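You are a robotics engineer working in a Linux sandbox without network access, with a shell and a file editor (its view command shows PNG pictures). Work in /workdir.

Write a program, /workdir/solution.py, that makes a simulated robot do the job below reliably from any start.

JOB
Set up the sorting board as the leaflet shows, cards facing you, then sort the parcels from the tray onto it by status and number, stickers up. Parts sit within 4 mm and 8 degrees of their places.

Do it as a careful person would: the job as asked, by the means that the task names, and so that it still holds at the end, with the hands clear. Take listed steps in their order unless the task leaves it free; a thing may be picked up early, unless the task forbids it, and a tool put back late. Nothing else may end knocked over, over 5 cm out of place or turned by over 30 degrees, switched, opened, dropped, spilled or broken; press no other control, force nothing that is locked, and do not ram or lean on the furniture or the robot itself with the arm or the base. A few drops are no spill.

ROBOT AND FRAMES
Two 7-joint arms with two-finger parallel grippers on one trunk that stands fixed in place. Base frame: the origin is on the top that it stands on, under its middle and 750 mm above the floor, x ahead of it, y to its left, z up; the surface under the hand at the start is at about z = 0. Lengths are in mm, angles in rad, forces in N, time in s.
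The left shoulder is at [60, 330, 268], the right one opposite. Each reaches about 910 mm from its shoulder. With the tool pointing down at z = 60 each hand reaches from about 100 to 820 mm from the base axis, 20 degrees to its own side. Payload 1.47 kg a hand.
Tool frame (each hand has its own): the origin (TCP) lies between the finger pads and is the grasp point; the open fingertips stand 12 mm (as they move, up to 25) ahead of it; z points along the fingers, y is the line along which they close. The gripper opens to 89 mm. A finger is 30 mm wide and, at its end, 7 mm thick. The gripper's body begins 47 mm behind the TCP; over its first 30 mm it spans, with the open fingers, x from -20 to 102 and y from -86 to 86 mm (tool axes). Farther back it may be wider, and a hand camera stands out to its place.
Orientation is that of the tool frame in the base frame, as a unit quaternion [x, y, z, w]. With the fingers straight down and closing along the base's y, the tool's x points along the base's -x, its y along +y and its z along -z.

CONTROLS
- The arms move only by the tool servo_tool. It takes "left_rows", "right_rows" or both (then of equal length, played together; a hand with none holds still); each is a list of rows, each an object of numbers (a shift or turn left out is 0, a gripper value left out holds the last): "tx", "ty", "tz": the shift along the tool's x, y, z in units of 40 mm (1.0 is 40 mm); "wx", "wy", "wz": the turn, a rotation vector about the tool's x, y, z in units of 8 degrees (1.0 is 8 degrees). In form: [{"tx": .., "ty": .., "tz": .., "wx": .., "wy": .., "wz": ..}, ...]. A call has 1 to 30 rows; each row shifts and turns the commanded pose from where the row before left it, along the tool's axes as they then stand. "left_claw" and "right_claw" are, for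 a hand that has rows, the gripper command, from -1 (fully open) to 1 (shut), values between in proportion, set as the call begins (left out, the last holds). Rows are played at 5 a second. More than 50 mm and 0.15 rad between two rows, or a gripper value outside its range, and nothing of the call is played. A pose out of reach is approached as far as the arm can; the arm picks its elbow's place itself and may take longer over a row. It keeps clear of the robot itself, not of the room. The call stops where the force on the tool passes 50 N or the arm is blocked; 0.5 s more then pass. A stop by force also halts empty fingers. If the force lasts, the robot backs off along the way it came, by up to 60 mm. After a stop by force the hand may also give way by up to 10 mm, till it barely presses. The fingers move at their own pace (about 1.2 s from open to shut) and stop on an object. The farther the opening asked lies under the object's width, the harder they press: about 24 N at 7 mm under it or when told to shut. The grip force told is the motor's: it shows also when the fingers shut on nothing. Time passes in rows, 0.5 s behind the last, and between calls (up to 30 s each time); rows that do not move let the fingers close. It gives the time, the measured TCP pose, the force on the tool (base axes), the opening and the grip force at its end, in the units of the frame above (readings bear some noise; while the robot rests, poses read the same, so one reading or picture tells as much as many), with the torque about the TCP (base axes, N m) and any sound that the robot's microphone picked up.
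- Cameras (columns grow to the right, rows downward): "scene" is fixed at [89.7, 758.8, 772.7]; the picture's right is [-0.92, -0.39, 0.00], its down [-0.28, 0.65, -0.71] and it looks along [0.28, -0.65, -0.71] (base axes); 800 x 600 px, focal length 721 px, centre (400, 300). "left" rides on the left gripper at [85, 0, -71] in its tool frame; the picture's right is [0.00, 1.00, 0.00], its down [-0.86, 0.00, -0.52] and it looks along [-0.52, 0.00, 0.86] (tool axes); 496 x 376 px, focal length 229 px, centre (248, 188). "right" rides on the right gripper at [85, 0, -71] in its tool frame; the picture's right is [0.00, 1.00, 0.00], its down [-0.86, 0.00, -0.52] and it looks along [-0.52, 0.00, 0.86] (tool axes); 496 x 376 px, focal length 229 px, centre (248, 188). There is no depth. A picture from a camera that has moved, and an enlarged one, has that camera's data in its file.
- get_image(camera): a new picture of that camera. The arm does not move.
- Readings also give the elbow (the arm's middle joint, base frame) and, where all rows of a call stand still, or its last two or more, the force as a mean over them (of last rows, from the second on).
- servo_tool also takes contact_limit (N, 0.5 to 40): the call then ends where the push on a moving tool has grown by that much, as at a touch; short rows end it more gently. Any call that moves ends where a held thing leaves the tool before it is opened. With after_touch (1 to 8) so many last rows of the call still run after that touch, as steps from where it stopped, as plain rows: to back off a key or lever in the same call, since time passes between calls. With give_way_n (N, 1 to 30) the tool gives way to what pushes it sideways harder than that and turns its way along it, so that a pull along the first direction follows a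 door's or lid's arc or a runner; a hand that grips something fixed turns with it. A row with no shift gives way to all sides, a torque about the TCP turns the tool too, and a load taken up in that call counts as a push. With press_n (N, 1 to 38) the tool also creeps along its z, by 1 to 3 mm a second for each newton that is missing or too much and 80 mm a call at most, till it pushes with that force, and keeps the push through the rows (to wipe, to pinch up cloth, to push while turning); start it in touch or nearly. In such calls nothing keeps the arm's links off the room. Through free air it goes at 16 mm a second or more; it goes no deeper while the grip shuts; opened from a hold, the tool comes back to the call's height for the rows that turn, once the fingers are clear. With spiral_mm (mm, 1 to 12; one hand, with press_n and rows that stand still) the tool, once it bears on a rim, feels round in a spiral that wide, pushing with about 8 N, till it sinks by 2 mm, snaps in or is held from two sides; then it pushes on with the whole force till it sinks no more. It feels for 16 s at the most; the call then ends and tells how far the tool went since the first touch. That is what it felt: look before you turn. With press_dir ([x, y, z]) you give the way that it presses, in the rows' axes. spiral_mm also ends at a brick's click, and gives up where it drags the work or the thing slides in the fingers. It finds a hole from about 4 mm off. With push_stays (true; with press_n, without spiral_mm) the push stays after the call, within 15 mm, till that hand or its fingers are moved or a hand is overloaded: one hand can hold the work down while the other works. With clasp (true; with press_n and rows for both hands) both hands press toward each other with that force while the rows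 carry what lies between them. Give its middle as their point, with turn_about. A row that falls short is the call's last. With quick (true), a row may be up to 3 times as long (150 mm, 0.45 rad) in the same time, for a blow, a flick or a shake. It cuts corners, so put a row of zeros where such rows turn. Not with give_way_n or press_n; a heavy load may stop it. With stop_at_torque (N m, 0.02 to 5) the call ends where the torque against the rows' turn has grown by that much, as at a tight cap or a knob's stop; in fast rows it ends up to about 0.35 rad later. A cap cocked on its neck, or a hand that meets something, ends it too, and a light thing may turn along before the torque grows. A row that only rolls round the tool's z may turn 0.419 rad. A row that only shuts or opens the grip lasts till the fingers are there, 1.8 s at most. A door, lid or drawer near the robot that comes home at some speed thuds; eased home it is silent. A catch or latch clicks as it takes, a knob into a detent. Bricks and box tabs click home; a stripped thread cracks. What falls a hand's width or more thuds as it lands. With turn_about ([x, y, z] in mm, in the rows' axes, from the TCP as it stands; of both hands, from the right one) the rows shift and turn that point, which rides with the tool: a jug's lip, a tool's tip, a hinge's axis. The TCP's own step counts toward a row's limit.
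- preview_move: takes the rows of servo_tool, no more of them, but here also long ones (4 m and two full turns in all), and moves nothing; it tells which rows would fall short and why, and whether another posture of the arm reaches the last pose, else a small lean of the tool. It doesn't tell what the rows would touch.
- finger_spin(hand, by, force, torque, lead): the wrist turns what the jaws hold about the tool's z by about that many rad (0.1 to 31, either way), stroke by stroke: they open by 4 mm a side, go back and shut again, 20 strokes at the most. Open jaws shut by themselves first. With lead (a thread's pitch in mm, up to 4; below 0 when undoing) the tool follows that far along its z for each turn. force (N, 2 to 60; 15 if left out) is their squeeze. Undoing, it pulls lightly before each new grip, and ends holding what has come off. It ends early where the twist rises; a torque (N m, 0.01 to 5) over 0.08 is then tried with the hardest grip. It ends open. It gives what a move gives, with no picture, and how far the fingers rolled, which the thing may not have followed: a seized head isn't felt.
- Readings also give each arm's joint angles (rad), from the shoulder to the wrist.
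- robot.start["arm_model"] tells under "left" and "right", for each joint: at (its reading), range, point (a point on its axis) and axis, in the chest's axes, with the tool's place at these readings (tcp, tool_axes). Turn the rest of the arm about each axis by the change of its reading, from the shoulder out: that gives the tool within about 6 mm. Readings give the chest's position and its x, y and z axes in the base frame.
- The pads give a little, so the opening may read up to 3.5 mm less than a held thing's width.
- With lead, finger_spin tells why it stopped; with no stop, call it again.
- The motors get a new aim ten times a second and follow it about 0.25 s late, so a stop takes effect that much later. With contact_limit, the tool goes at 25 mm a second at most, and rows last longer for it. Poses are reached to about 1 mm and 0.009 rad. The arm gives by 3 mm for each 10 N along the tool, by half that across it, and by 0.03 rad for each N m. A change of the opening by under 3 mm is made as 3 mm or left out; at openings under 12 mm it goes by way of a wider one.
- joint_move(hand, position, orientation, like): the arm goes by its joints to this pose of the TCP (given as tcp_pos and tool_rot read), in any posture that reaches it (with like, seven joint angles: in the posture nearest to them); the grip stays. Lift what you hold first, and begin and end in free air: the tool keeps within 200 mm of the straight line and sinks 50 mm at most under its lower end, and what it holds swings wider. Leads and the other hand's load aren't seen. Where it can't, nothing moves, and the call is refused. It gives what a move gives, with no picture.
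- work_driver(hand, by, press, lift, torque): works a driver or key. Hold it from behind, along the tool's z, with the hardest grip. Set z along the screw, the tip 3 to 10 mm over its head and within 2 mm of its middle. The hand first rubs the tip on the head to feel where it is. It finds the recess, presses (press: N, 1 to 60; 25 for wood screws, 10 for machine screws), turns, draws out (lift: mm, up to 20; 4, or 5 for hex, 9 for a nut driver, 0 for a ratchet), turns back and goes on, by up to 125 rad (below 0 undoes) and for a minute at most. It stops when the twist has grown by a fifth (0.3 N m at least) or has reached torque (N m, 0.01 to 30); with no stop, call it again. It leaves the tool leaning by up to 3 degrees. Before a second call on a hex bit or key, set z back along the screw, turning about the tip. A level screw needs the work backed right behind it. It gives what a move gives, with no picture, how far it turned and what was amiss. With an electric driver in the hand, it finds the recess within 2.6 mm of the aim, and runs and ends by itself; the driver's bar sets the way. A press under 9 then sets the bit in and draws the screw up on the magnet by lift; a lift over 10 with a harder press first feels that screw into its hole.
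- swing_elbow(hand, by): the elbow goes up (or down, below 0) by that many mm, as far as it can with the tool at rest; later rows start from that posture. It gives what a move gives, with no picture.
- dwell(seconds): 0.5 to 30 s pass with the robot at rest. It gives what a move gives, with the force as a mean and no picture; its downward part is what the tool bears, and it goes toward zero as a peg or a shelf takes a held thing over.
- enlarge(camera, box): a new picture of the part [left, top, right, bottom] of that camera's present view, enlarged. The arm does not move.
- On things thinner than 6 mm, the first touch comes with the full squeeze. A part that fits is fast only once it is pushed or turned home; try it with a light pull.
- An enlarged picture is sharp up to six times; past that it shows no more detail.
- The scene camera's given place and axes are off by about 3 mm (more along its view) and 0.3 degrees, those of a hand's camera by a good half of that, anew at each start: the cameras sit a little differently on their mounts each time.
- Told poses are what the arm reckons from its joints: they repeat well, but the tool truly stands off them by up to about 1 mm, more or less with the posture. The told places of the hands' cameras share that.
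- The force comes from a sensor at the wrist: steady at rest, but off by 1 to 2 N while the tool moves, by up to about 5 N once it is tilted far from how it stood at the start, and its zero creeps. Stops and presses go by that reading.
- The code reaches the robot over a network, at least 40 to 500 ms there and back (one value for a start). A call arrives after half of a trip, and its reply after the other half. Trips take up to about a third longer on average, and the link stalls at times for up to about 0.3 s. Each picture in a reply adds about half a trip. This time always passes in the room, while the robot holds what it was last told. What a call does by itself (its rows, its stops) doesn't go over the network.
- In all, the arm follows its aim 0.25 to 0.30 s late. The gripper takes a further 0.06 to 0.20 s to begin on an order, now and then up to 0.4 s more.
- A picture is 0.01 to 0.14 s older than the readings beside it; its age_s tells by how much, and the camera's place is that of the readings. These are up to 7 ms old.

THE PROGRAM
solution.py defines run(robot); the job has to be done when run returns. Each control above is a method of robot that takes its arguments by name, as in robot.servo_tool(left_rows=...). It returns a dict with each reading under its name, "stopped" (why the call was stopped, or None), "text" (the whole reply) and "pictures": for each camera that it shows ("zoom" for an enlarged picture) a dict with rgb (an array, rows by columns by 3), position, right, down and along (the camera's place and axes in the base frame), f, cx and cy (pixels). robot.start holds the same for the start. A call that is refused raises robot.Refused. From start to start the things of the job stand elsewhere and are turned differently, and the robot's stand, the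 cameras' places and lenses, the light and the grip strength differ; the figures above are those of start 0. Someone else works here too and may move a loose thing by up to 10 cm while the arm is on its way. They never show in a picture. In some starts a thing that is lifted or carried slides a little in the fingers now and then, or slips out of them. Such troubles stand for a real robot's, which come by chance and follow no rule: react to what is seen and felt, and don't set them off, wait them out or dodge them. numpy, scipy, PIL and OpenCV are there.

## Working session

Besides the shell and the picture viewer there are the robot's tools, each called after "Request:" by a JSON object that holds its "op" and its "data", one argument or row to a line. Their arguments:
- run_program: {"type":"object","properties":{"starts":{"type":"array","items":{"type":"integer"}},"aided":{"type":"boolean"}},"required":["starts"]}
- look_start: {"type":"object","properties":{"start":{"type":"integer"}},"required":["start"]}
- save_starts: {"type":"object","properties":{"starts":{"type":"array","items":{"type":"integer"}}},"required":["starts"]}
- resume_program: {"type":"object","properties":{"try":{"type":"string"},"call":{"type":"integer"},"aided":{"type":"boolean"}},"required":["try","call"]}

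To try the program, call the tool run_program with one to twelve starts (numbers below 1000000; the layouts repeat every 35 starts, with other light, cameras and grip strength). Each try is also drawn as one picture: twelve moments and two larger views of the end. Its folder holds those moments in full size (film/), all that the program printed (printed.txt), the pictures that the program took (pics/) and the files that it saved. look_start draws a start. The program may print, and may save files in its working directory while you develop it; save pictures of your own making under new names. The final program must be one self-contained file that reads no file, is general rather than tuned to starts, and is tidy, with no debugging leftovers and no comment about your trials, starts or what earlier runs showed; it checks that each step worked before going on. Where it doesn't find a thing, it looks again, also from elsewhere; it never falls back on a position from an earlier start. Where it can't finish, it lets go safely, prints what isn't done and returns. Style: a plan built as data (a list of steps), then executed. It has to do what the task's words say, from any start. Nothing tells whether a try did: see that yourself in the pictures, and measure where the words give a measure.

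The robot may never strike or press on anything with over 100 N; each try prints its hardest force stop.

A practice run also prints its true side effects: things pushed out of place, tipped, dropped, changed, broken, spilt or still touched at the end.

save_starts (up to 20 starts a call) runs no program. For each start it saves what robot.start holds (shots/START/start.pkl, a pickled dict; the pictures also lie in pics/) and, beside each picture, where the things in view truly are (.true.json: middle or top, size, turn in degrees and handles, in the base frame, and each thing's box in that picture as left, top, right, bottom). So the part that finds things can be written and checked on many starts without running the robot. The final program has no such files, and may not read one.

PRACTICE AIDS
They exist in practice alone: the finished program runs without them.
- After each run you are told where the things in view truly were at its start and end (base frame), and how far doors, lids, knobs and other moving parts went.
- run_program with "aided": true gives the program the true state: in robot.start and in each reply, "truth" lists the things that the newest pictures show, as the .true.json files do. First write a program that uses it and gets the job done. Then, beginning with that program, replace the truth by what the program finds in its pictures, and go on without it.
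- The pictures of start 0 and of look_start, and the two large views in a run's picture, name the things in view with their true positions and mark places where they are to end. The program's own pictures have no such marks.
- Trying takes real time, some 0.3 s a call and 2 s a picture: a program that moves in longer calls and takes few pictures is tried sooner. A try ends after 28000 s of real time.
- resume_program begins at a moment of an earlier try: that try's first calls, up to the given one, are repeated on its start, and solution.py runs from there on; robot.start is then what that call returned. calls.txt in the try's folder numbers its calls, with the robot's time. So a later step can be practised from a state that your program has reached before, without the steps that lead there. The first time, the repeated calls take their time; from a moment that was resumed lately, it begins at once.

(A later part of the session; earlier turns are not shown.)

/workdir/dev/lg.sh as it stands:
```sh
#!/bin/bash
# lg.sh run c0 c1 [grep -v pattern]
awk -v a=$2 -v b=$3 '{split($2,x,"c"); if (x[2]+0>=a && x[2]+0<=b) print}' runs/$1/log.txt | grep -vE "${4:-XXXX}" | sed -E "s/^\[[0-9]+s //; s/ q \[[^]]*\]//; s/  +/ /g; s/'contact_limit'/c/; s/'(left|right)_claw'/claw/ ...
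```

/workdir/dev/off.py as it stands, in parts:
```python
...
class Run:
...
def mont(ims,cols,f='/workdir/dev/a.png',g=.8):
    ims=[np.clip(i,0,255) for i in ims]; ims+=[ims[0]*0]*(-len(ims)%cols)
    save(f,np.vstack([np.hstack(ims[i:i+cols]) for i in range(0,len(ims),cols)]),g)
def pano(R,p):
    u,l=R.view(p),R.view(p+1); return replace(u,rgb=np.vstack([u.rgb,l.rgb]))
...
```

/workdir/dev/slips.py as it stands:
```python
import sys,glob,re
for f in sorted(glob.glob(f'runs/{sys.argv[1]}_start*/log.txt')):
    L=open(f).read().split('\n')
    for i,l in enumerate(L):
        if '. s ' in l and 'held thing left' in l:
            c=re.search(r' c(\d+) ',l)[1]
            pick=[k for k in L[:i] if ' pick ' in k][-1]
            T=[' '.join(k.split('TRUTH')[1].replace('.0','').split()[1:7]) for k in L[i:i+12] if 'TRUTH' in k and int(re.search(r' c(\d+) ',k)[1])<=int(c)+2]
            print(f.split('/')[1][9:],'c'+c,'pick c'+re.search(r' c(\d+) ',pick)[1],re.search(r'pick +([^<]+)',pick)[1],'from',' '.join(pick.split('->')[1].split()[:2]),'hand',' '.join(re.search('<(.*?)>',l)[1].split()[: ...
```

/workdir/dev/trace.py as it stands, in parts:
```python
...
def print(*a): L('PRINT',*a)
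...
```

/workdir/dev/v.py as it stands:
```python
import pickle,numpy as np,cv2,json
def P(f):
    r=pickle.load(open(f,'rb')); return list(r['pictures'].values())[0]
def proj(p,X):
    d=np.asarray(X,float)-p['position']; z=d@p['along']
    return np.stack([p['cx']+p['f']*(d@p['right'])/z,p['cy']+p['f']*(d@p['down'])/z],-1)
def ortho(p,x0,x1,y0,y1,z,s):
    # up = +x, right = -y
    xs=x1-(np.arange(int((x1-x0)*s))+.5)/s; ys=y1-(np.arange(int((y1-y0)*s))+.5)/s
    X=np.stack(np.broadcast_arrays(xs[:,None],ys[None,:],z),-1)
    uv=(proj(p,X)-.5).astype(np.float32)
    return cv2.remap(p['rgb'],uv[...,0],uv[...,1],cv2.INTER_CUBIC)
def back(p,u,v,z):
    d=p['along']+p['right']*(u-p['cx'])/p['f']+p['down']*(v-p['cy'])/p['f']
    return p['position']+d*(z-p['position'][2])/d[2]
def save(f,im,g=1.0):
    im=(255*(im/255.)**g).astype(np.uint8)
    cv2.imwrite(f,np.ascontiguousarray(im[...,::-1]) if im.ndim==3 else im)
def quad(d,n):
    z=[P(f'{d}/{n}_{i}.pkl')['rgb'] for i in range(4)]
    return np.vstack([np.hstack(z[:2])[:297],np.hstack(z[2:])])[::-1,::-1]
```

View /workdir/runs/018_start111/film.png

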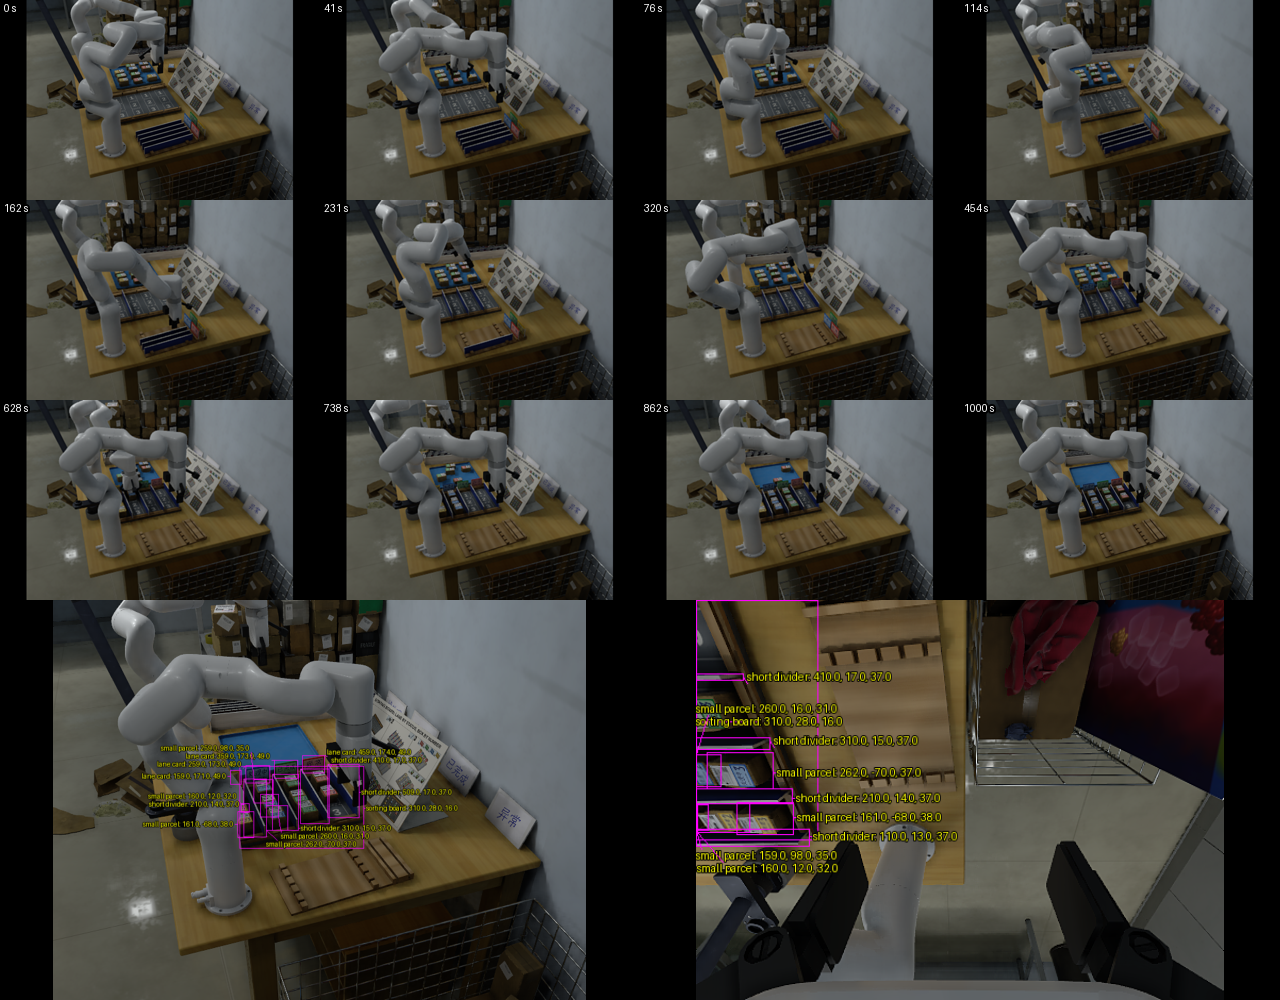

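```bash
cd /workdir && grep -n 'inspect.*False' runs/018_*/log.txt | cut -c1-150; W=200 dev/lg.sh 018_start109 620 645 | head -60
```

```text
runs/018_start109/log.txt:849:[932s c620 p215]    inspect divider 5 False  board <360.5 9.2 1.8 0.2 0.0 0.0> sticker 
runs/018_start109/log.txt:854:[935s c624 p218]    inspect divider 5 False  board <360.6 9.2 1.6 0.2 0.0 0.0> sticker 
runs/018_start111/log.txt:694:[734s c497 p171]    inspect green parcel 1 False  board <310.1 26.4 0.7 90.6 0.0 0.0> sticker <-17.5 0.0 0.0 0.0 0.0 0.0
runs/018_start112/log.txt:228:[237s c143 p45]    inspect divider 3 False  board <335.2 -189.0 -0.0 -0.1 0.0 0.0> sticker 
runs/018_start112/log.txt:234:[239s c147 p48]    inspect divider 3 False  board <335.1 -188.9 -0.0 -0.1 0.0 0.0> sticker 
runs/018_start114/log.txt:237:[246s c160 p52]    inspect divider 4 False  board <359.0 -0.7 -0.2 -0.3 0.0 0.0> sticker 
runs/018_start34/log.txt:813:[890s c573 p192]    inspect green parcel 3 False  board <353.5 -40.8 0.3 2.1 0.0 0.0> sticker <-17.5 0.0 0.0 0.0 0.0 0.0>
c620 p215] fit <348.5 -190.8 61.1 0.2 0 0> -> (<348.8 -190 58.1 0.1 0 0>, ([ 3 3 24 24]))
c620 p215] inspect divider 5 False board <360.5 9.2 1.8 0.2 0 0> sticker 
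c620 p215] >> put divider 5
c621 p215] . j l 0 <299.9 -190.2 300.8 0.1 -24 0.1> F [-0.4 -0.2 -1.3] w 88.80
c623 p217] bfit <360.5 9.2 0 0.2 0 0> -> <360.6 9.2 1.6 0.2 0 0> [14 19 5 29] [25 34 21 47]
c624 p218] fit <348.3 -190.9 60.9 0.2 0 0> -> (<348.8 -190 58.1 0.1 0 0>, ([ 3 3 24 24]))
c624 p218] inspect divider 5 False board <360.6 9.2 1.6 0.2 0 0> sticker 
c625 p218] . j l 0 <349.9 449.9 360 -0.1 0 0.1> F [-0.3 -0.1 -0.7] w 88.80
c626 p218] . j r 0 <347.5 -188.7 388.1 -0.1 -16 -0.1> F [ 0.5 0.2 -0.8] w 88.80
c629 p221] fit <348 -187.9 53 0 0 0> -> (<348.7 -188 58.8 0.1 0 0>, ([ 3 3 24 24]))
c629 p221] find divider -> <348.7 -188 58.8 0.1 0 0>
c629 p221] choose_grip divider 5 <348.7 -188 58.8 0.1 0 0> -> (right, <53 0 -9 0 0 0>, 0)
c630 p221] . s r 8 <402.6 -188.1 135.1 0.2 -0.2 -0.2> F [0.3 0.6 0. ] w 88.80
c631 p221] . s r 2 <401.8 -187.2 110.1 0.2 0.2 0.5> F [ 0.5 0.1 -0.1] w 88.80
c632 p222] fit <348.7 -188 58.8 0.1 0 0> -> (<348.8 -188 58.8 0 0 0>, ([ 3 0 22 24]))
c633 p222] . s r 1 {claw: 0.46} <401.7 -187.2 110.1 0.2 0.1 0.5> F [ 0.3 0.1 -0.1] w 24.00
c634 p222] . s r 2 <401.4 -188.6 88.1 0.1 0.3 -0.1> F [ 0.1 0.3 -0.1] w 24.00
c635 p222] . s r 9 {c: 6} <401.4 -187.8 69.2 -0.3 -0.2 -0.1> F [0.1 0.1 0.8] w 24.00 stopped in row 6 TOUCH
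c636 p222] . s r 4 <402 -187.5 134.6 -0.3 -0.3 -0.2> F [ 0.2 0.3 -0.4] w 24.00
c637 p222] . s r 1 {claw: -1} <401.8 -187.6 134.6 -0.3 -0.2 -0.2> F [ 0.1 0.3 -0.4] w 88.80
c637 p222] PRINT divider 5: the fingers met something
c637 p222] >> check divider 5
c638 p222] . s r 2 <402.4 -188.3 219.9 -0.3 -0.3 -0.1> F [ 0.1 0.7 -0.4] w 88.80
c639 p222] . j r 0 <298.8 -190.9 300.6 -0.1 -24 0.2> F [ 0.6 0.8 -0.9] w 88.80
c641 p224] bfit <360.6 9.2 0 0.2 0 0> -> <360.1 11.5 1.4 0.2 0 0> [14 14 8 34] [23 25 22 53]
c642 p225] fit <348 -188.6 60.7 0.2 0 0> -> (<348.5 -187.8 58.6 0.1 0 0>, ([ 3 3 24 24]))
c642 p225] inspect divider 5 True <0.5 0.7 -2.1 -0.1 0 0> board <360.1 11.5 1.4 0.2 0 0> sticker 
c642 p225] >> check yellow card
c643 p225] . j r 0 <325.9 162.1 300 -0.1 -23.7 -0.1> F [ 0.3 0.9 -1.2] w 88.80
c645 p227] bfit <360.1 11.5 0 0.2 0 0> -> <359.9 11.3 0.1 0.2 0 0> [10 16 32 7] [23 34 70 48]
```

```bash
cd /workdir && W=180 dev/lg.sh 018_start112 128 150 | head -60
```

```text
c128 p40] . s r 5 <320 -542.1 140.8 3.7 0 0.3> F [-0.2 0.2 0. ] w 4.70
c128 p40] TRUTH short divider 268 -545 127 -86 0 5 278 45
c129 p40] . s r 20 <376.9 -188.7 141.1 -0.3 -0.1 0.3> F [-0.1 0.4 -0.1] w 4.70
c129 p40] TRUTH short divider 324 -188 127 -90 0 5 278 45
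c130 p41] bfit <335.5 -188.7 0 -0.1 0 0> -> <335.4 -189.1 -0.3 0 0 0> [54 40 65 46] [55 42 83 65]
c131 p41] . s r 3 <376.8 -188.7 139.9 0.2 -0.1 0.5> F [0. 0.3 0. ] w 4.70
c131 p41] TRUTH short divider 324 -189 126 -90 0 5 278 45
c132 p42] fit <323.5 -189 149.3 0.2 -0.1 0.5> -> (<323.7 -189 149.3 0.2 -0.1 0.5>, ([3 0 0 0]))
c132 p42] in_hand divider <-53.3 -0.2 9.6 0 0 -0.3> -> <-53.1 0 9.6 0 0 0>
c133 p42] . s r 2 <375.1 -189 112.1 -0.3 0 -0.1> F [-0.2 0.3 0. ] w 4.70
c133 p42] TRUTH short divider 322 -188 98 -90 0 5 278 45
c134 p42] . s r 9 {c: 6} <376.5 -189 71.7 0.2 0.1 -0.1> F [-0.1 0.5 0. ] w 4.70
c134 p42] TRUTH short divider 324 -189 58 -90 0 5 278 45
c135 p42] . s r 21 {c: 4} <376.1 -189.1 54.3 0.3 0.7 -0.3> F [-0.5 0.4 1.2] w 4.70 stopped in row 14 TOUCH
c135 p42] TRUTH short divider 324 -189 44 -90 3 5 278 45
c135 p42] lower <375.7 -189.1 49.5 0 0 0> 23 -> 4.82
c136 p42] . s r 1 {claw: 0.49} <376.4 -189.5 53.9 0 0 0> F [0.2 0.4 0. ] w 22.70
c136 p42] TRUTH short divider 324 -187 44 -90 5 5 278 45
c137 p42] . s r 5 <375.9 -189.3 135.3 -0.1 -0.1 0.1> F [-0.2 0.5 0.1] w 22.70
c138 p42] . s r 1 {claw: -1} <375.9 -189.2 135.1 -0.1 -0.1 0> F [-0.3 0.4 0. ] w 88.90
c139 p42] . s r 2 <375.4 -189.7 220.2 0 -0.3 0.1> F [-0.1 0.6 0.1] w 88.90
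c140 p42] . j r 0 <273.9 -189.7 300.6 0.3 -24.2 -0.2> F [ 0.1 0.4 -0.3] w 88.90
c142 p44] bfit <335.4 -189.1 0 0 0 0> -> <335.2 -189 0 -0.1 0 0> [60 40 72 72] [61 42 84 84]
c143 p45] fit <322.4 -188.9 59.3 -0.1 0 0> -> (<324.7 -186.8 73.9 0.3 0 0>, ([ 2 3 23 23]))
c143 p45] inspect divider 3 False board <335.2 -189 0 -0.1 0 0> sticker 
c143 p45] PRINT divider 3: it doesn't sit in its place
c143 p45] >> put divider 3
c144 p45] . j r 0 <273.9 -189.6 300.8 0.3 -24.2 -0.2> F [ 0.1 0.4 -0.3] w 88.90
c146 p47] bfit <335.2 -189 0 -0.1 0 0> -> <335.1 -188.9 0 -0.1 0 0> [60 40 72 72] [61 42 84 84]
c147 p48] fit <322.3 -188.9 59.3 -0.1 0 0> -> (<321.1 -186.7 65.3 0.3 0 0>, ([ 3 3 24 24]))
c147 p48] inspect divider 3 False board <335.1 -188.9 0 -0.1 0 0> sticker 
c148 p48] . j r 0 <348.5 -189.9 389.1 -0.2 -16 0> F [-0.1 0.5 0. ] w 88.90
```

```bash
cd /workdir && cat > dev/st.py <<'E'
import sys,glob,re,numpy as np,collections
np.set_printoptions(suppress=True,precision=1,linewidth=200)
low=collections.defaultdict(list); ins=collections.defaultdict(list)
for p in sys.argv[1:]:
  for f in glob.glob(f'runs/{p}_start*/log.txt'):
    kind=None; last=None; ph='put'
    for l in open(f):
        m=re.search(r'>> (put|check) (.*)',l)
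        if m: kind='divider' if 'divider' in m[2] else 'card' if 'card' in m[2] else 'parcel'; ph=m[1]
        if ' lower ' in l: last=float(l.split('->')[1])
        m=re.search(r'inspect .* (True|False) (<[^>]*>)? ?board <([^>]*)>',l)
        if m:
            if last is not None: low[kind,m[1]].append(last); last=None
            if m[2]: v=list(map(float,m[2][1:-1].split())); bz=float(m[3].split()[2]); ins[kind,ph].append(v[:4]+[bz,v[2]+bz,np.hypot(*v[:2])])
for k,v in sorted(low.items()): print('lower',k,len(v),np.percentile(v,[0,1,10,50,90,99,100]) if len(v)>12 else np.sort(v))
for k,v in sorted(ins.items()):
    print(k,len(v))
    for n,c in zip('x y z yaw bz z+bz r'.split(),np.array(v).T): print('   ',n,np.percentile(c,[0,1,10,50,90,99,100]))
E
python3 dev/st.py 016 018
```

```text
lower ('card', 'True') 96 [-1.1 -1.1 -0.8 -0.4  0.1  3.5  4.1]
lower ('divider', 'False') 5 [2.2 3.1 3.1 4.8 5.2]
lower ('divider', 'True') 120 [-1.7 -1.6 -1.  -0.4  0.9  6.9  7.1]
lower ('parcel', 'False') 1 [1.4]
lower ('parcel', 'True') 261 [-3.7 -2.8 -1.4 -1.  -0.4  2.8  4.5]
('card', 'check') 92
    x [-1.3 -1.1 -0.8  0.1  0.8  1.7  1.9]
    y [-1.1 -1.  -0.6 -0.1  0.6  0.8  1. ]
    z [-3.1 -3.1 -1.8 -0.9 -0.1  0.2  0.3]
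    yaw [-0.6 -0.5 -0.3 -0.   0.3  0.5  0.5]
    bz [-1.1 -0.4  0.   0.6  1.1  1.6  1.8]
    z+bz [-2.2 -2.  -1.1 -0.4  0.2  0.6  0.7]
    r [0.1 0.1 0.3 0.6 1.2 1.7 2. ]
('card', 'put') 96
    x [-1.4 -1.3 -0.7  0.2  0.9  1.2  1.4]
    y [-1.1 -1.  -0.8 -0.3  0.5  0.8  0.9]
    z [-2.3 -2.3 -1.2 -0.5  0.2  0.7  0.8]
    yaw [-0.7 -0.6 -0.3  0.   0.3  0.5  0.5]
    bz [-0.9 -0.9 -0.4  0.   0.2  0.7  0.7]
    z+bz [-2.2 -2.  -1.2 -0.6  0.1  0.7  0.7]
    r [0.  0.1 0.4 0.7 1.2 1.4 1.5]
('divider', 'check') 115
    x [-2.1 -2.  -0.9  0.1  0.8  1.4  1.4]
    y [-0.9 -0.8 -0.5  0.3  0.9  1.2  1.3]
    z [-2.5 -2.2 -1.7 -1.1 -0.4 -0.1  0. ]
    yaw [-0.3 -0.3 -0.2  0.   0.2  0.3  0.3]
    bz [-0.2 -0.1  0.   0.3  1.   1.7  1.9]
    z+bz [-1.5 -1.4 -1.2 -0.7 -0.2  0.1  0.5]
    r [0.  0.1 0.4 0.8 1.4 2.1 2.3]
('divider', 'put') 120
    x [-1.8 -1.8 -0.8  0.2  0.9  1.6  1.8]
    y [-0.9 -0.6 -0.5  0.3  0.9  1.1  1.3]
    z [-1.6 -1.3 -1.  -0.6 -0.2  0.5  1. ]
    yaw [-0.3 -0.3 -0.1  0.   0.2  0.3  0.4]
    bz [-1.  -0.8 -0.4 -0.   0.2  1.   1.4]
    z+bz [-1.5 -1.4 -1.  -0.7 -0.2  0.1  0.6]
    r [0.2 0.2 0.4 0.8 1.2 2.1 2.2]
('parcel', 'check') 253
    x [-1.8 -1.4 -0.1  0.8  1.5  2.1  2.9]
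    y [-2.3 -1.9 -0.9 -0.3  0.4  0.9  1. ]
    z [-6.3 -5.3 -4.2 -3.3 -2.  -0.3  1.9]
    yaw [-2.8 -1.5 -0.6  0.   0.4  0.6  1.1]
    bz [-1.4 -0.9  0.   0.5  1.1  1.6  1.7]
    z+bz [-5.  -4.7 -3.6 -2.8 -1.9  0.2  1.9]
    r [0.1 0.1 0.5 1.  1.6 2.4 3. ]
('parcel', 'put') 261
    x [-2.3 -1.2  0.   0.8  1.4  2.   2.4]
    y [-2.3 -1.9 -0.9 -0.2  0.4  0.7  0.9]
    z [-5.3 -4.4 -3.4 -2.8 -1.8  0.2  2.1]
    yaw [-2.7 -1.4 -0.5  0.   0.4  0.7  1.2]
    bz [-1.6 -1.2 -0.5  0.   0.5  1.1  2.5]
    z+bz [-4.8 -4.5 -3.3 -2.7 -1.9  0.1  1.7]
    r [0.1 0.2 0.5 1.  1.6 2.3 2.5]
```

```bash
cd /workdir && for n in 008 009 012 013 015 016; do python3 dev/slips.py $n | cut -c1-210; done
```

```text
1 c178 pick c177 divider  from <350.9 -404.9 hand 409.6 -404.3 140.6 0.5 row 5  ['card 555 -292 43 -90 0', 'card 555 -380 43 -90 0', 'divider 353 -405 31 -90 0']
11 c142 pick c140 divider  from <325.2 -335.2 hand 376.4 -321.0 140.7 6.8 row 1  []
14 c120 pick c118 divider  from <279.8 -522.7 hand 350.9 -233.2 142.1 -26.2 row 20 thud ['divider 293 -230 37 42 0']
14 c194 pick c193 divider  from <279.1 -589.8 hand 221.4 -588.6 141.1 179.3 row 5  ['divider 275 -591 31 -91 0']
14 c295 pick c294 green card  from <486.0 -481.7 hand 486.8 -483.1 168.9 -90.6 row 5  []
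29 c258 pick c257 green card  from <501.7 -293.0 hand 501.1 -292.9 167.4 88.5 row 5  ['card 503 -288 43 -91 1', 'card 502 -288 43 -91 0']
4 c183 pick c181 divider  from <327.2 -365.2 hand 394.4 -235.5 141.5 0.5 row 5 thud ['divider 331 -312 45 -90 0']
7 c64 pick c62 divider  from <263.9 -473.3 hand 373.4 -52.5 139.0 0.5 row 15  ['divider 305 -107 24 1 90']
7 c142 pick c140 divider  from <267.8 -539.5 hand 344.0 -383.1 141.4 2.3 row 6 thud ['divider 276 -465 45 -87 1', 'divider 276 -464 45 -87 0']
12 c61 pick c60 divider  from <314.2 -279.6 hand 368.0 -279.1 141.0 0.8 row 5  ['divider 320 -277 31 -89 7']
12 c646 pick c645 green parcel 2  from <353.9 527.1 hand 353.1 527.4 108.8 -6.3 row 5  []
12 c666 pick c665 green parcel 2  from <353.4 527.7 hand 354.0 527.3 138.8 -9.1 row 6  []
14 c131 pick c129 divider  from <280.3 -523.6 hand 302.9 -340.2 141.2 -83.8 row 13  ['divider 299 -329 37 -15 0']
21 c480 pick c479 blue parcel 2  from <460.8 475.7 hand 460.4 475.8 120.5 -4.7 row 6  ['parcel 459 475 21 -97 0']
21 c581 pick c580 green parcel 2  from <354.8 475.3 hand 354.8 475.0 128.0 -6.2 row 6  []
31 c418 pick c417 blue parcel 1  from <460.6 370.1 hand 460.9 370.1 114.4 -7.9 row 5  ['parcel 461 370 25 -98 0']
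41 c62 pick c60 divider  from <328.9 -275.2 hand 374.0 -261.8 141.1 6.4 row 1  ['divider 344 -272 39 -84 4']
```

```bash
cd /workdir && cat > dev/t4.py <<'E'
from off import *
R=Run('017_start23')
A=[pano(R,p) for p in (25,27,35,37)]
mont([a.rgb for a in A],4)
E
cd dev && python3 t4.py
```

```text
(no output)
```

View /workdir/dev/a.png

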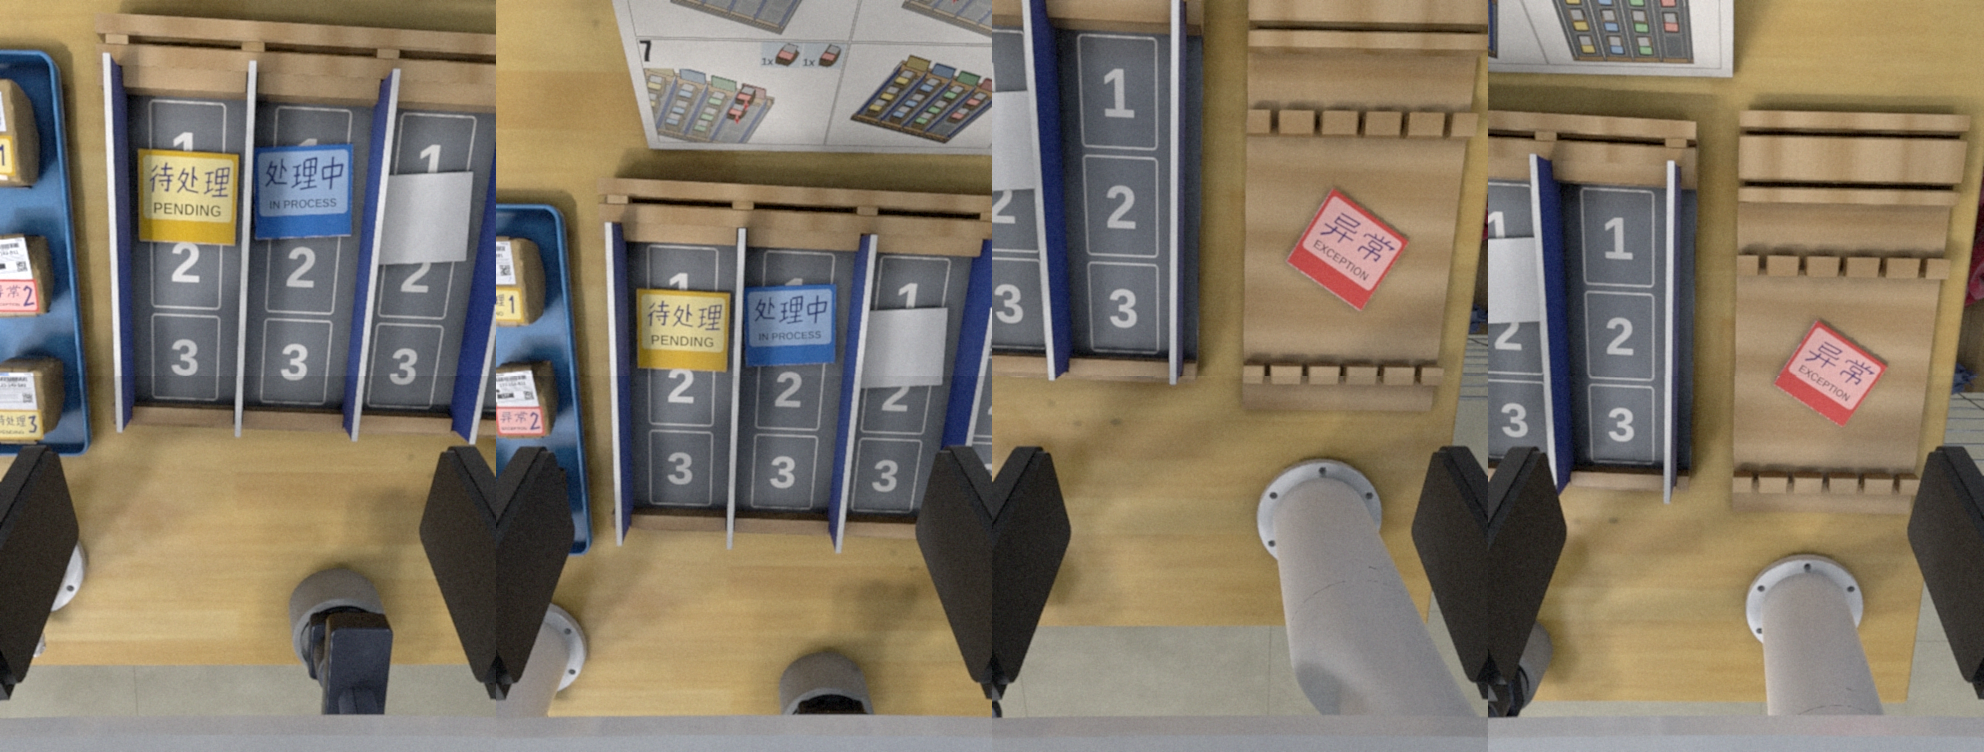

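```bash
cd /workdir && for a in "013_start7 62 64" "013_start7 140 142" "013_start4 181 183" "013_start14 118 120" "015_start14 129 131" "016_start41 60 62" "018_start114 152 153"; do echo "== $a"; W=130 dev/lg.sh $a 'card|pick|PRINT'; done
```

```text
== 013_start7 62 64
c62 p20] . s r 1 {claw: 1} <321.5 -470.6 41.8 3.6 -0.4 0.2> F [ 0.1 -0.1 -0.1] w 4.80
c62 p20] TRUTH short divider 264 -474 31 -86 0 5 278 45
c62 p20] TRUTH short divider 266 -508 31 -87 0 5 278 45
c62 p20] TRUTH short divider 268 -542 31 -87 0 5 278 45
c62 p20] TRUTH short divider 270 -576 31 -87 0 5 278 45
c62 p20] TRUTH short divider 272 -610 31 -87 0 5 278 45
c63 p20] . s r 5 <321.7 -469.6 141.7 3.6 -0.4 0.2> F [ 0.1 -0.2 -0.1] w 4.80
c63 p20] TRUTH short divider 264 -473 131 -86 0 5 278 45
c63 p20] TRUTH short divider 266 -508 31 -86 0 5 278 45
c63 p20] TRUTH short divider 268 -542 31 -86 0 5 278 45
c63 p20] TRUTH short divider 270 -576 31 -86 0 5 278 45
c63 p20] TRUTH short divider 272 -610 31 -86 0 5 278 45
c64 p20] . s r 19 <373.4 -52.5 139 0.5 -0.3 -0.2> F [-0.1 -0.1 -0.4] w 0.00 stopped in row 15 (right hand): the held thing left th
c64 p20] TRUTH short divider 305 -107 24 1 90 5 278 45
== 013_start7 140 142
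c140 p54] . s r 1 {claw: 1} <325.7 -535.9 42.3 3.3 0 -0.1> F [-0.2 -0.9 -0.2] w 4.80
c140 p54] TRUTH short divider 268 -539 31 -87 0 5 278 45
c140 p54] TRUTH short divider 270 -574 31 -87 0 5 278 45
c140 p54] TRUTH short divider 272 -608 31 -87 0 5 278 45
c141 p54] . s r 5 <324.7 -535.8 141.6 3.4 -0.2 -0.1> F [-0.4 -0.3 -0.5] w 4.80
c141 p54] TRUTH short divider 267 -539 130 -87 0 5 278 45
c142 p54] . s r 18 <344 -383.1 141.4 2.3 -0.3 -0.4> F [ 0. -0.5 -0.3] w 0.00 heard: thud stopped in row 6 (right hand): the held t
c142 p54] TRUTH short divider 276 -465 45 -87 1 5 278 45
== 013_start4 181 183
c181 p59] . s r 1 {claw: 1} <385.1 -365.2 45 0.6 -0.2 0.1> F [ 0.4 0.1 -0.3] w 4.80
c182 p59] . s r 5 <385.1 -364.5 142.3 0.5 -0.2 0.1> F [ 0.1 0.1 -0.1] w 4.80
c182 p59] TRUTH short divider 327 -365 128 -89 0 5 278 45
c183 p59] . s r 12 <394.4 -235.5 141.5 0.5 -0.2 -0.1> F [ 0.1 0.3 -0.2] w 0.00 heard: thud stopped in row 5 (right hand): the held
c183 p59] TRUTH short divider 331 -312 45 -90 0 5 278 45
== 013_start14 118 120
c118 p38] . s r 1 {claw: 1} <222.2 -521.9 46.4 179.1 -0.2 0.3> F [-0.6 0.4 -0.1] w 4.80
c119 p38] . s r 5 <221.1 -521.4 140.8 179.1 -0.2 0.3> F [-0.5 0.3 -0.5] w 4.80
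c119 p38] TRUTH short divider 280 -522 125 -91 0 5 278 45
c120 p38] . s r 24 <350.9 -233.2 142.1 -26.2 0 0.1> F [-0.4 0.4 -0.2] w 0.00 heard: thud stopped in row 20 (right hand): the held 
c120 p38] TRUTH short divider 293 -230 37 42 0 5 278 45
== 015_start14 129 131
c129 p48] . s r 1 {claw: 1} <227.4 -523.3 45 179 0 -0.1> F [-0.5 0.5 -0.2] w 4.80
c129 p48] TRUTH short divider 281 -523 31 -91 0 5 278 45
c130 p48] . s r 5 <227.9 -523.3 142.4 179 0 0> F [-0.4 0.1 -0.4] w 4.80
c130 p48] TRUTH short divider 281 -524 128 -91 0 5 278 45
c131 p48] . s r 24 <302.9 -340.2 141.2 -83.8 0.1 -0.1> F [-0.7 0.4 -0.2] w 0.00 stopped in row 13 (right hand): the held thing lef
c131 p48] TRUTH short divider 299 -329 37 -15 0 5 278 45
== 016_start41 60 62
c60 p20] . s r 1 {claw: 1} <381.5 -270.4 43.4 4.4 0.1 -0.1> F [ 0.2 -0.1 0. ] w 4.90
c60 p20] TRUTH short divider 329 -274 31 -86 0 5 278 45
c60 p20] TRUTH short divider 332 -309 31 -86 0 5 278 45
c60 p20] TRUTH short divider 334 -343 31 -86 0 5 278 45
c60 p20] TRUTH short divider 337 -377 31 -86 0 5 278 45
c60 p20] TRUTH short divider 339 -411 31 -86 0 5 278 45
c61 p20] . s r 5 <381.2 -270.2 141.4 4.4 -0.1 -0.1> F [ 0.1 -0.2 -0.7] w 1.10
c61 p20] TRUTH short divider 343 -272 39 -84 4 5 278 45
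c62 p20] . s r 24 <374 -261.8 141.1 6.4 -0.1 -0.2> F [-0.1 -0.1 -0.2] w 0.00 stopped in row 1 (right hand): the held thing left th
c62 p20] TRUTH short divider 344 -272 39 -84 4 5 278 45
== 018_start114 152 153
c152 p49] . s r 1 {claw: 1} <402.9 -378.5 42.8 1.8 0.1 -0.3> F [0.1 0. 0.1] w 4.60
c153 p49] . s r 5 <403.1 -379.3 141.4 1.9 0.2 -0.2> F [ 0.1 -0.2 0. ] w 0.00 stopped in row 5 (right hand): the held thing left th
c153 p49] TRUTH short divider 351 -380 31 -88 1 5 278 45
```

```bash
cd /workdir && ls runs/013_start4 runs/017_start23; tail -5 runs/013_start4/printed.txt; tail -3 runs/013_start4/calls.txt; grep -il 'side effect' -r runs/013_start4 runs/017_start23 | head; grep -h 'choose_grip.*card' runs/018_*/log.txt | sed -E 's/.*choose_grip +//' | awk '{print $1,$6,$10,$14,$15}' | sort | uniq -c | sort -rn | awk '{printf "%s %s %s %s; ", $3,$4,$5,$6}'
```

```text
runs/013_start4:
calls.txt
film
film.png
log.txt
pics
printed.txt
solution.py

runs/017_start23:
calls.txt
film
film.png
log.txt
pics
printed.txt
solution.py
943 1669.5 s servo_tool
944 1673.6 s servo_tool
945 1676.3 s joint_move
92.3 (right, 0.0 0.0; 94.9 (right, 0.0 0.0; 94.8 (right, 180.0 0.0; 93.7 (right, 0.0 0.0; 92.6 (right, 0.0 0.0; 92.2 (right, 0.0 0.0; 91.7 (right, 0.0 0.0; 91.2 (right, 0.0 0.0; 90.8 (right, 0.0 -10.0; 90.2 (right, 0.0 0.0; 87.1 (right, 0.0 -10.0; 95.0 (right, 180.0 0.0; 94.8 (right, 180.0 0.0; 94.0 (right, 180.0 0.0; 92.5 (right, 0.0 0.0; 92.4 (right, 180.0 0.0; 92.3 (right, 0.0 0.0; 92.2 (right, 0.0 0.0; 92.0 (right, 0.0 0.0; 91.2 (right, 0.0 0.0; 90.8 (right, 0.0 0.0; 90.2 (right, 0.0 0.0; 87.1 (right, 0.0 0.0; 94.9 (right, 180.0 0.0; 94.8 (right, 180.0 0.0; 93.8 (right, 180.0 0.0; 92.6 (right, 0.0 0.0; 92.4 (right, 0.0 0.0; 92.3 (right, 0.0 0.0; 92.2 (right, 0.0 0.0; 91.9 (right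, 0.0 0.0; 91.2 (right, 0.0 0.0; 90.8 (right, 0.0 0.0; 90.2 (right, 0.0 0.0; 87.1 (right, 0.0 0.0; 95.0 (right, 180.0 0.0; 94.9 (right, 180.0 0.0; 93.8 (right, 180.0 0.0; 92.8 (right, 0.0 0.0; 92.5 (right, 0.0 0.0; 92.4 (right, 0.0 0.0; 92.3 (right, 0.0 0.0; 91.7 (right, 0.0 0.0; 91.3 (right, 0.0 0.0; 90.9 (right, 0.0 0.0; 90.2 (right, 0.0 0.0; 87.2 (right, 0.0 0.0; 
```

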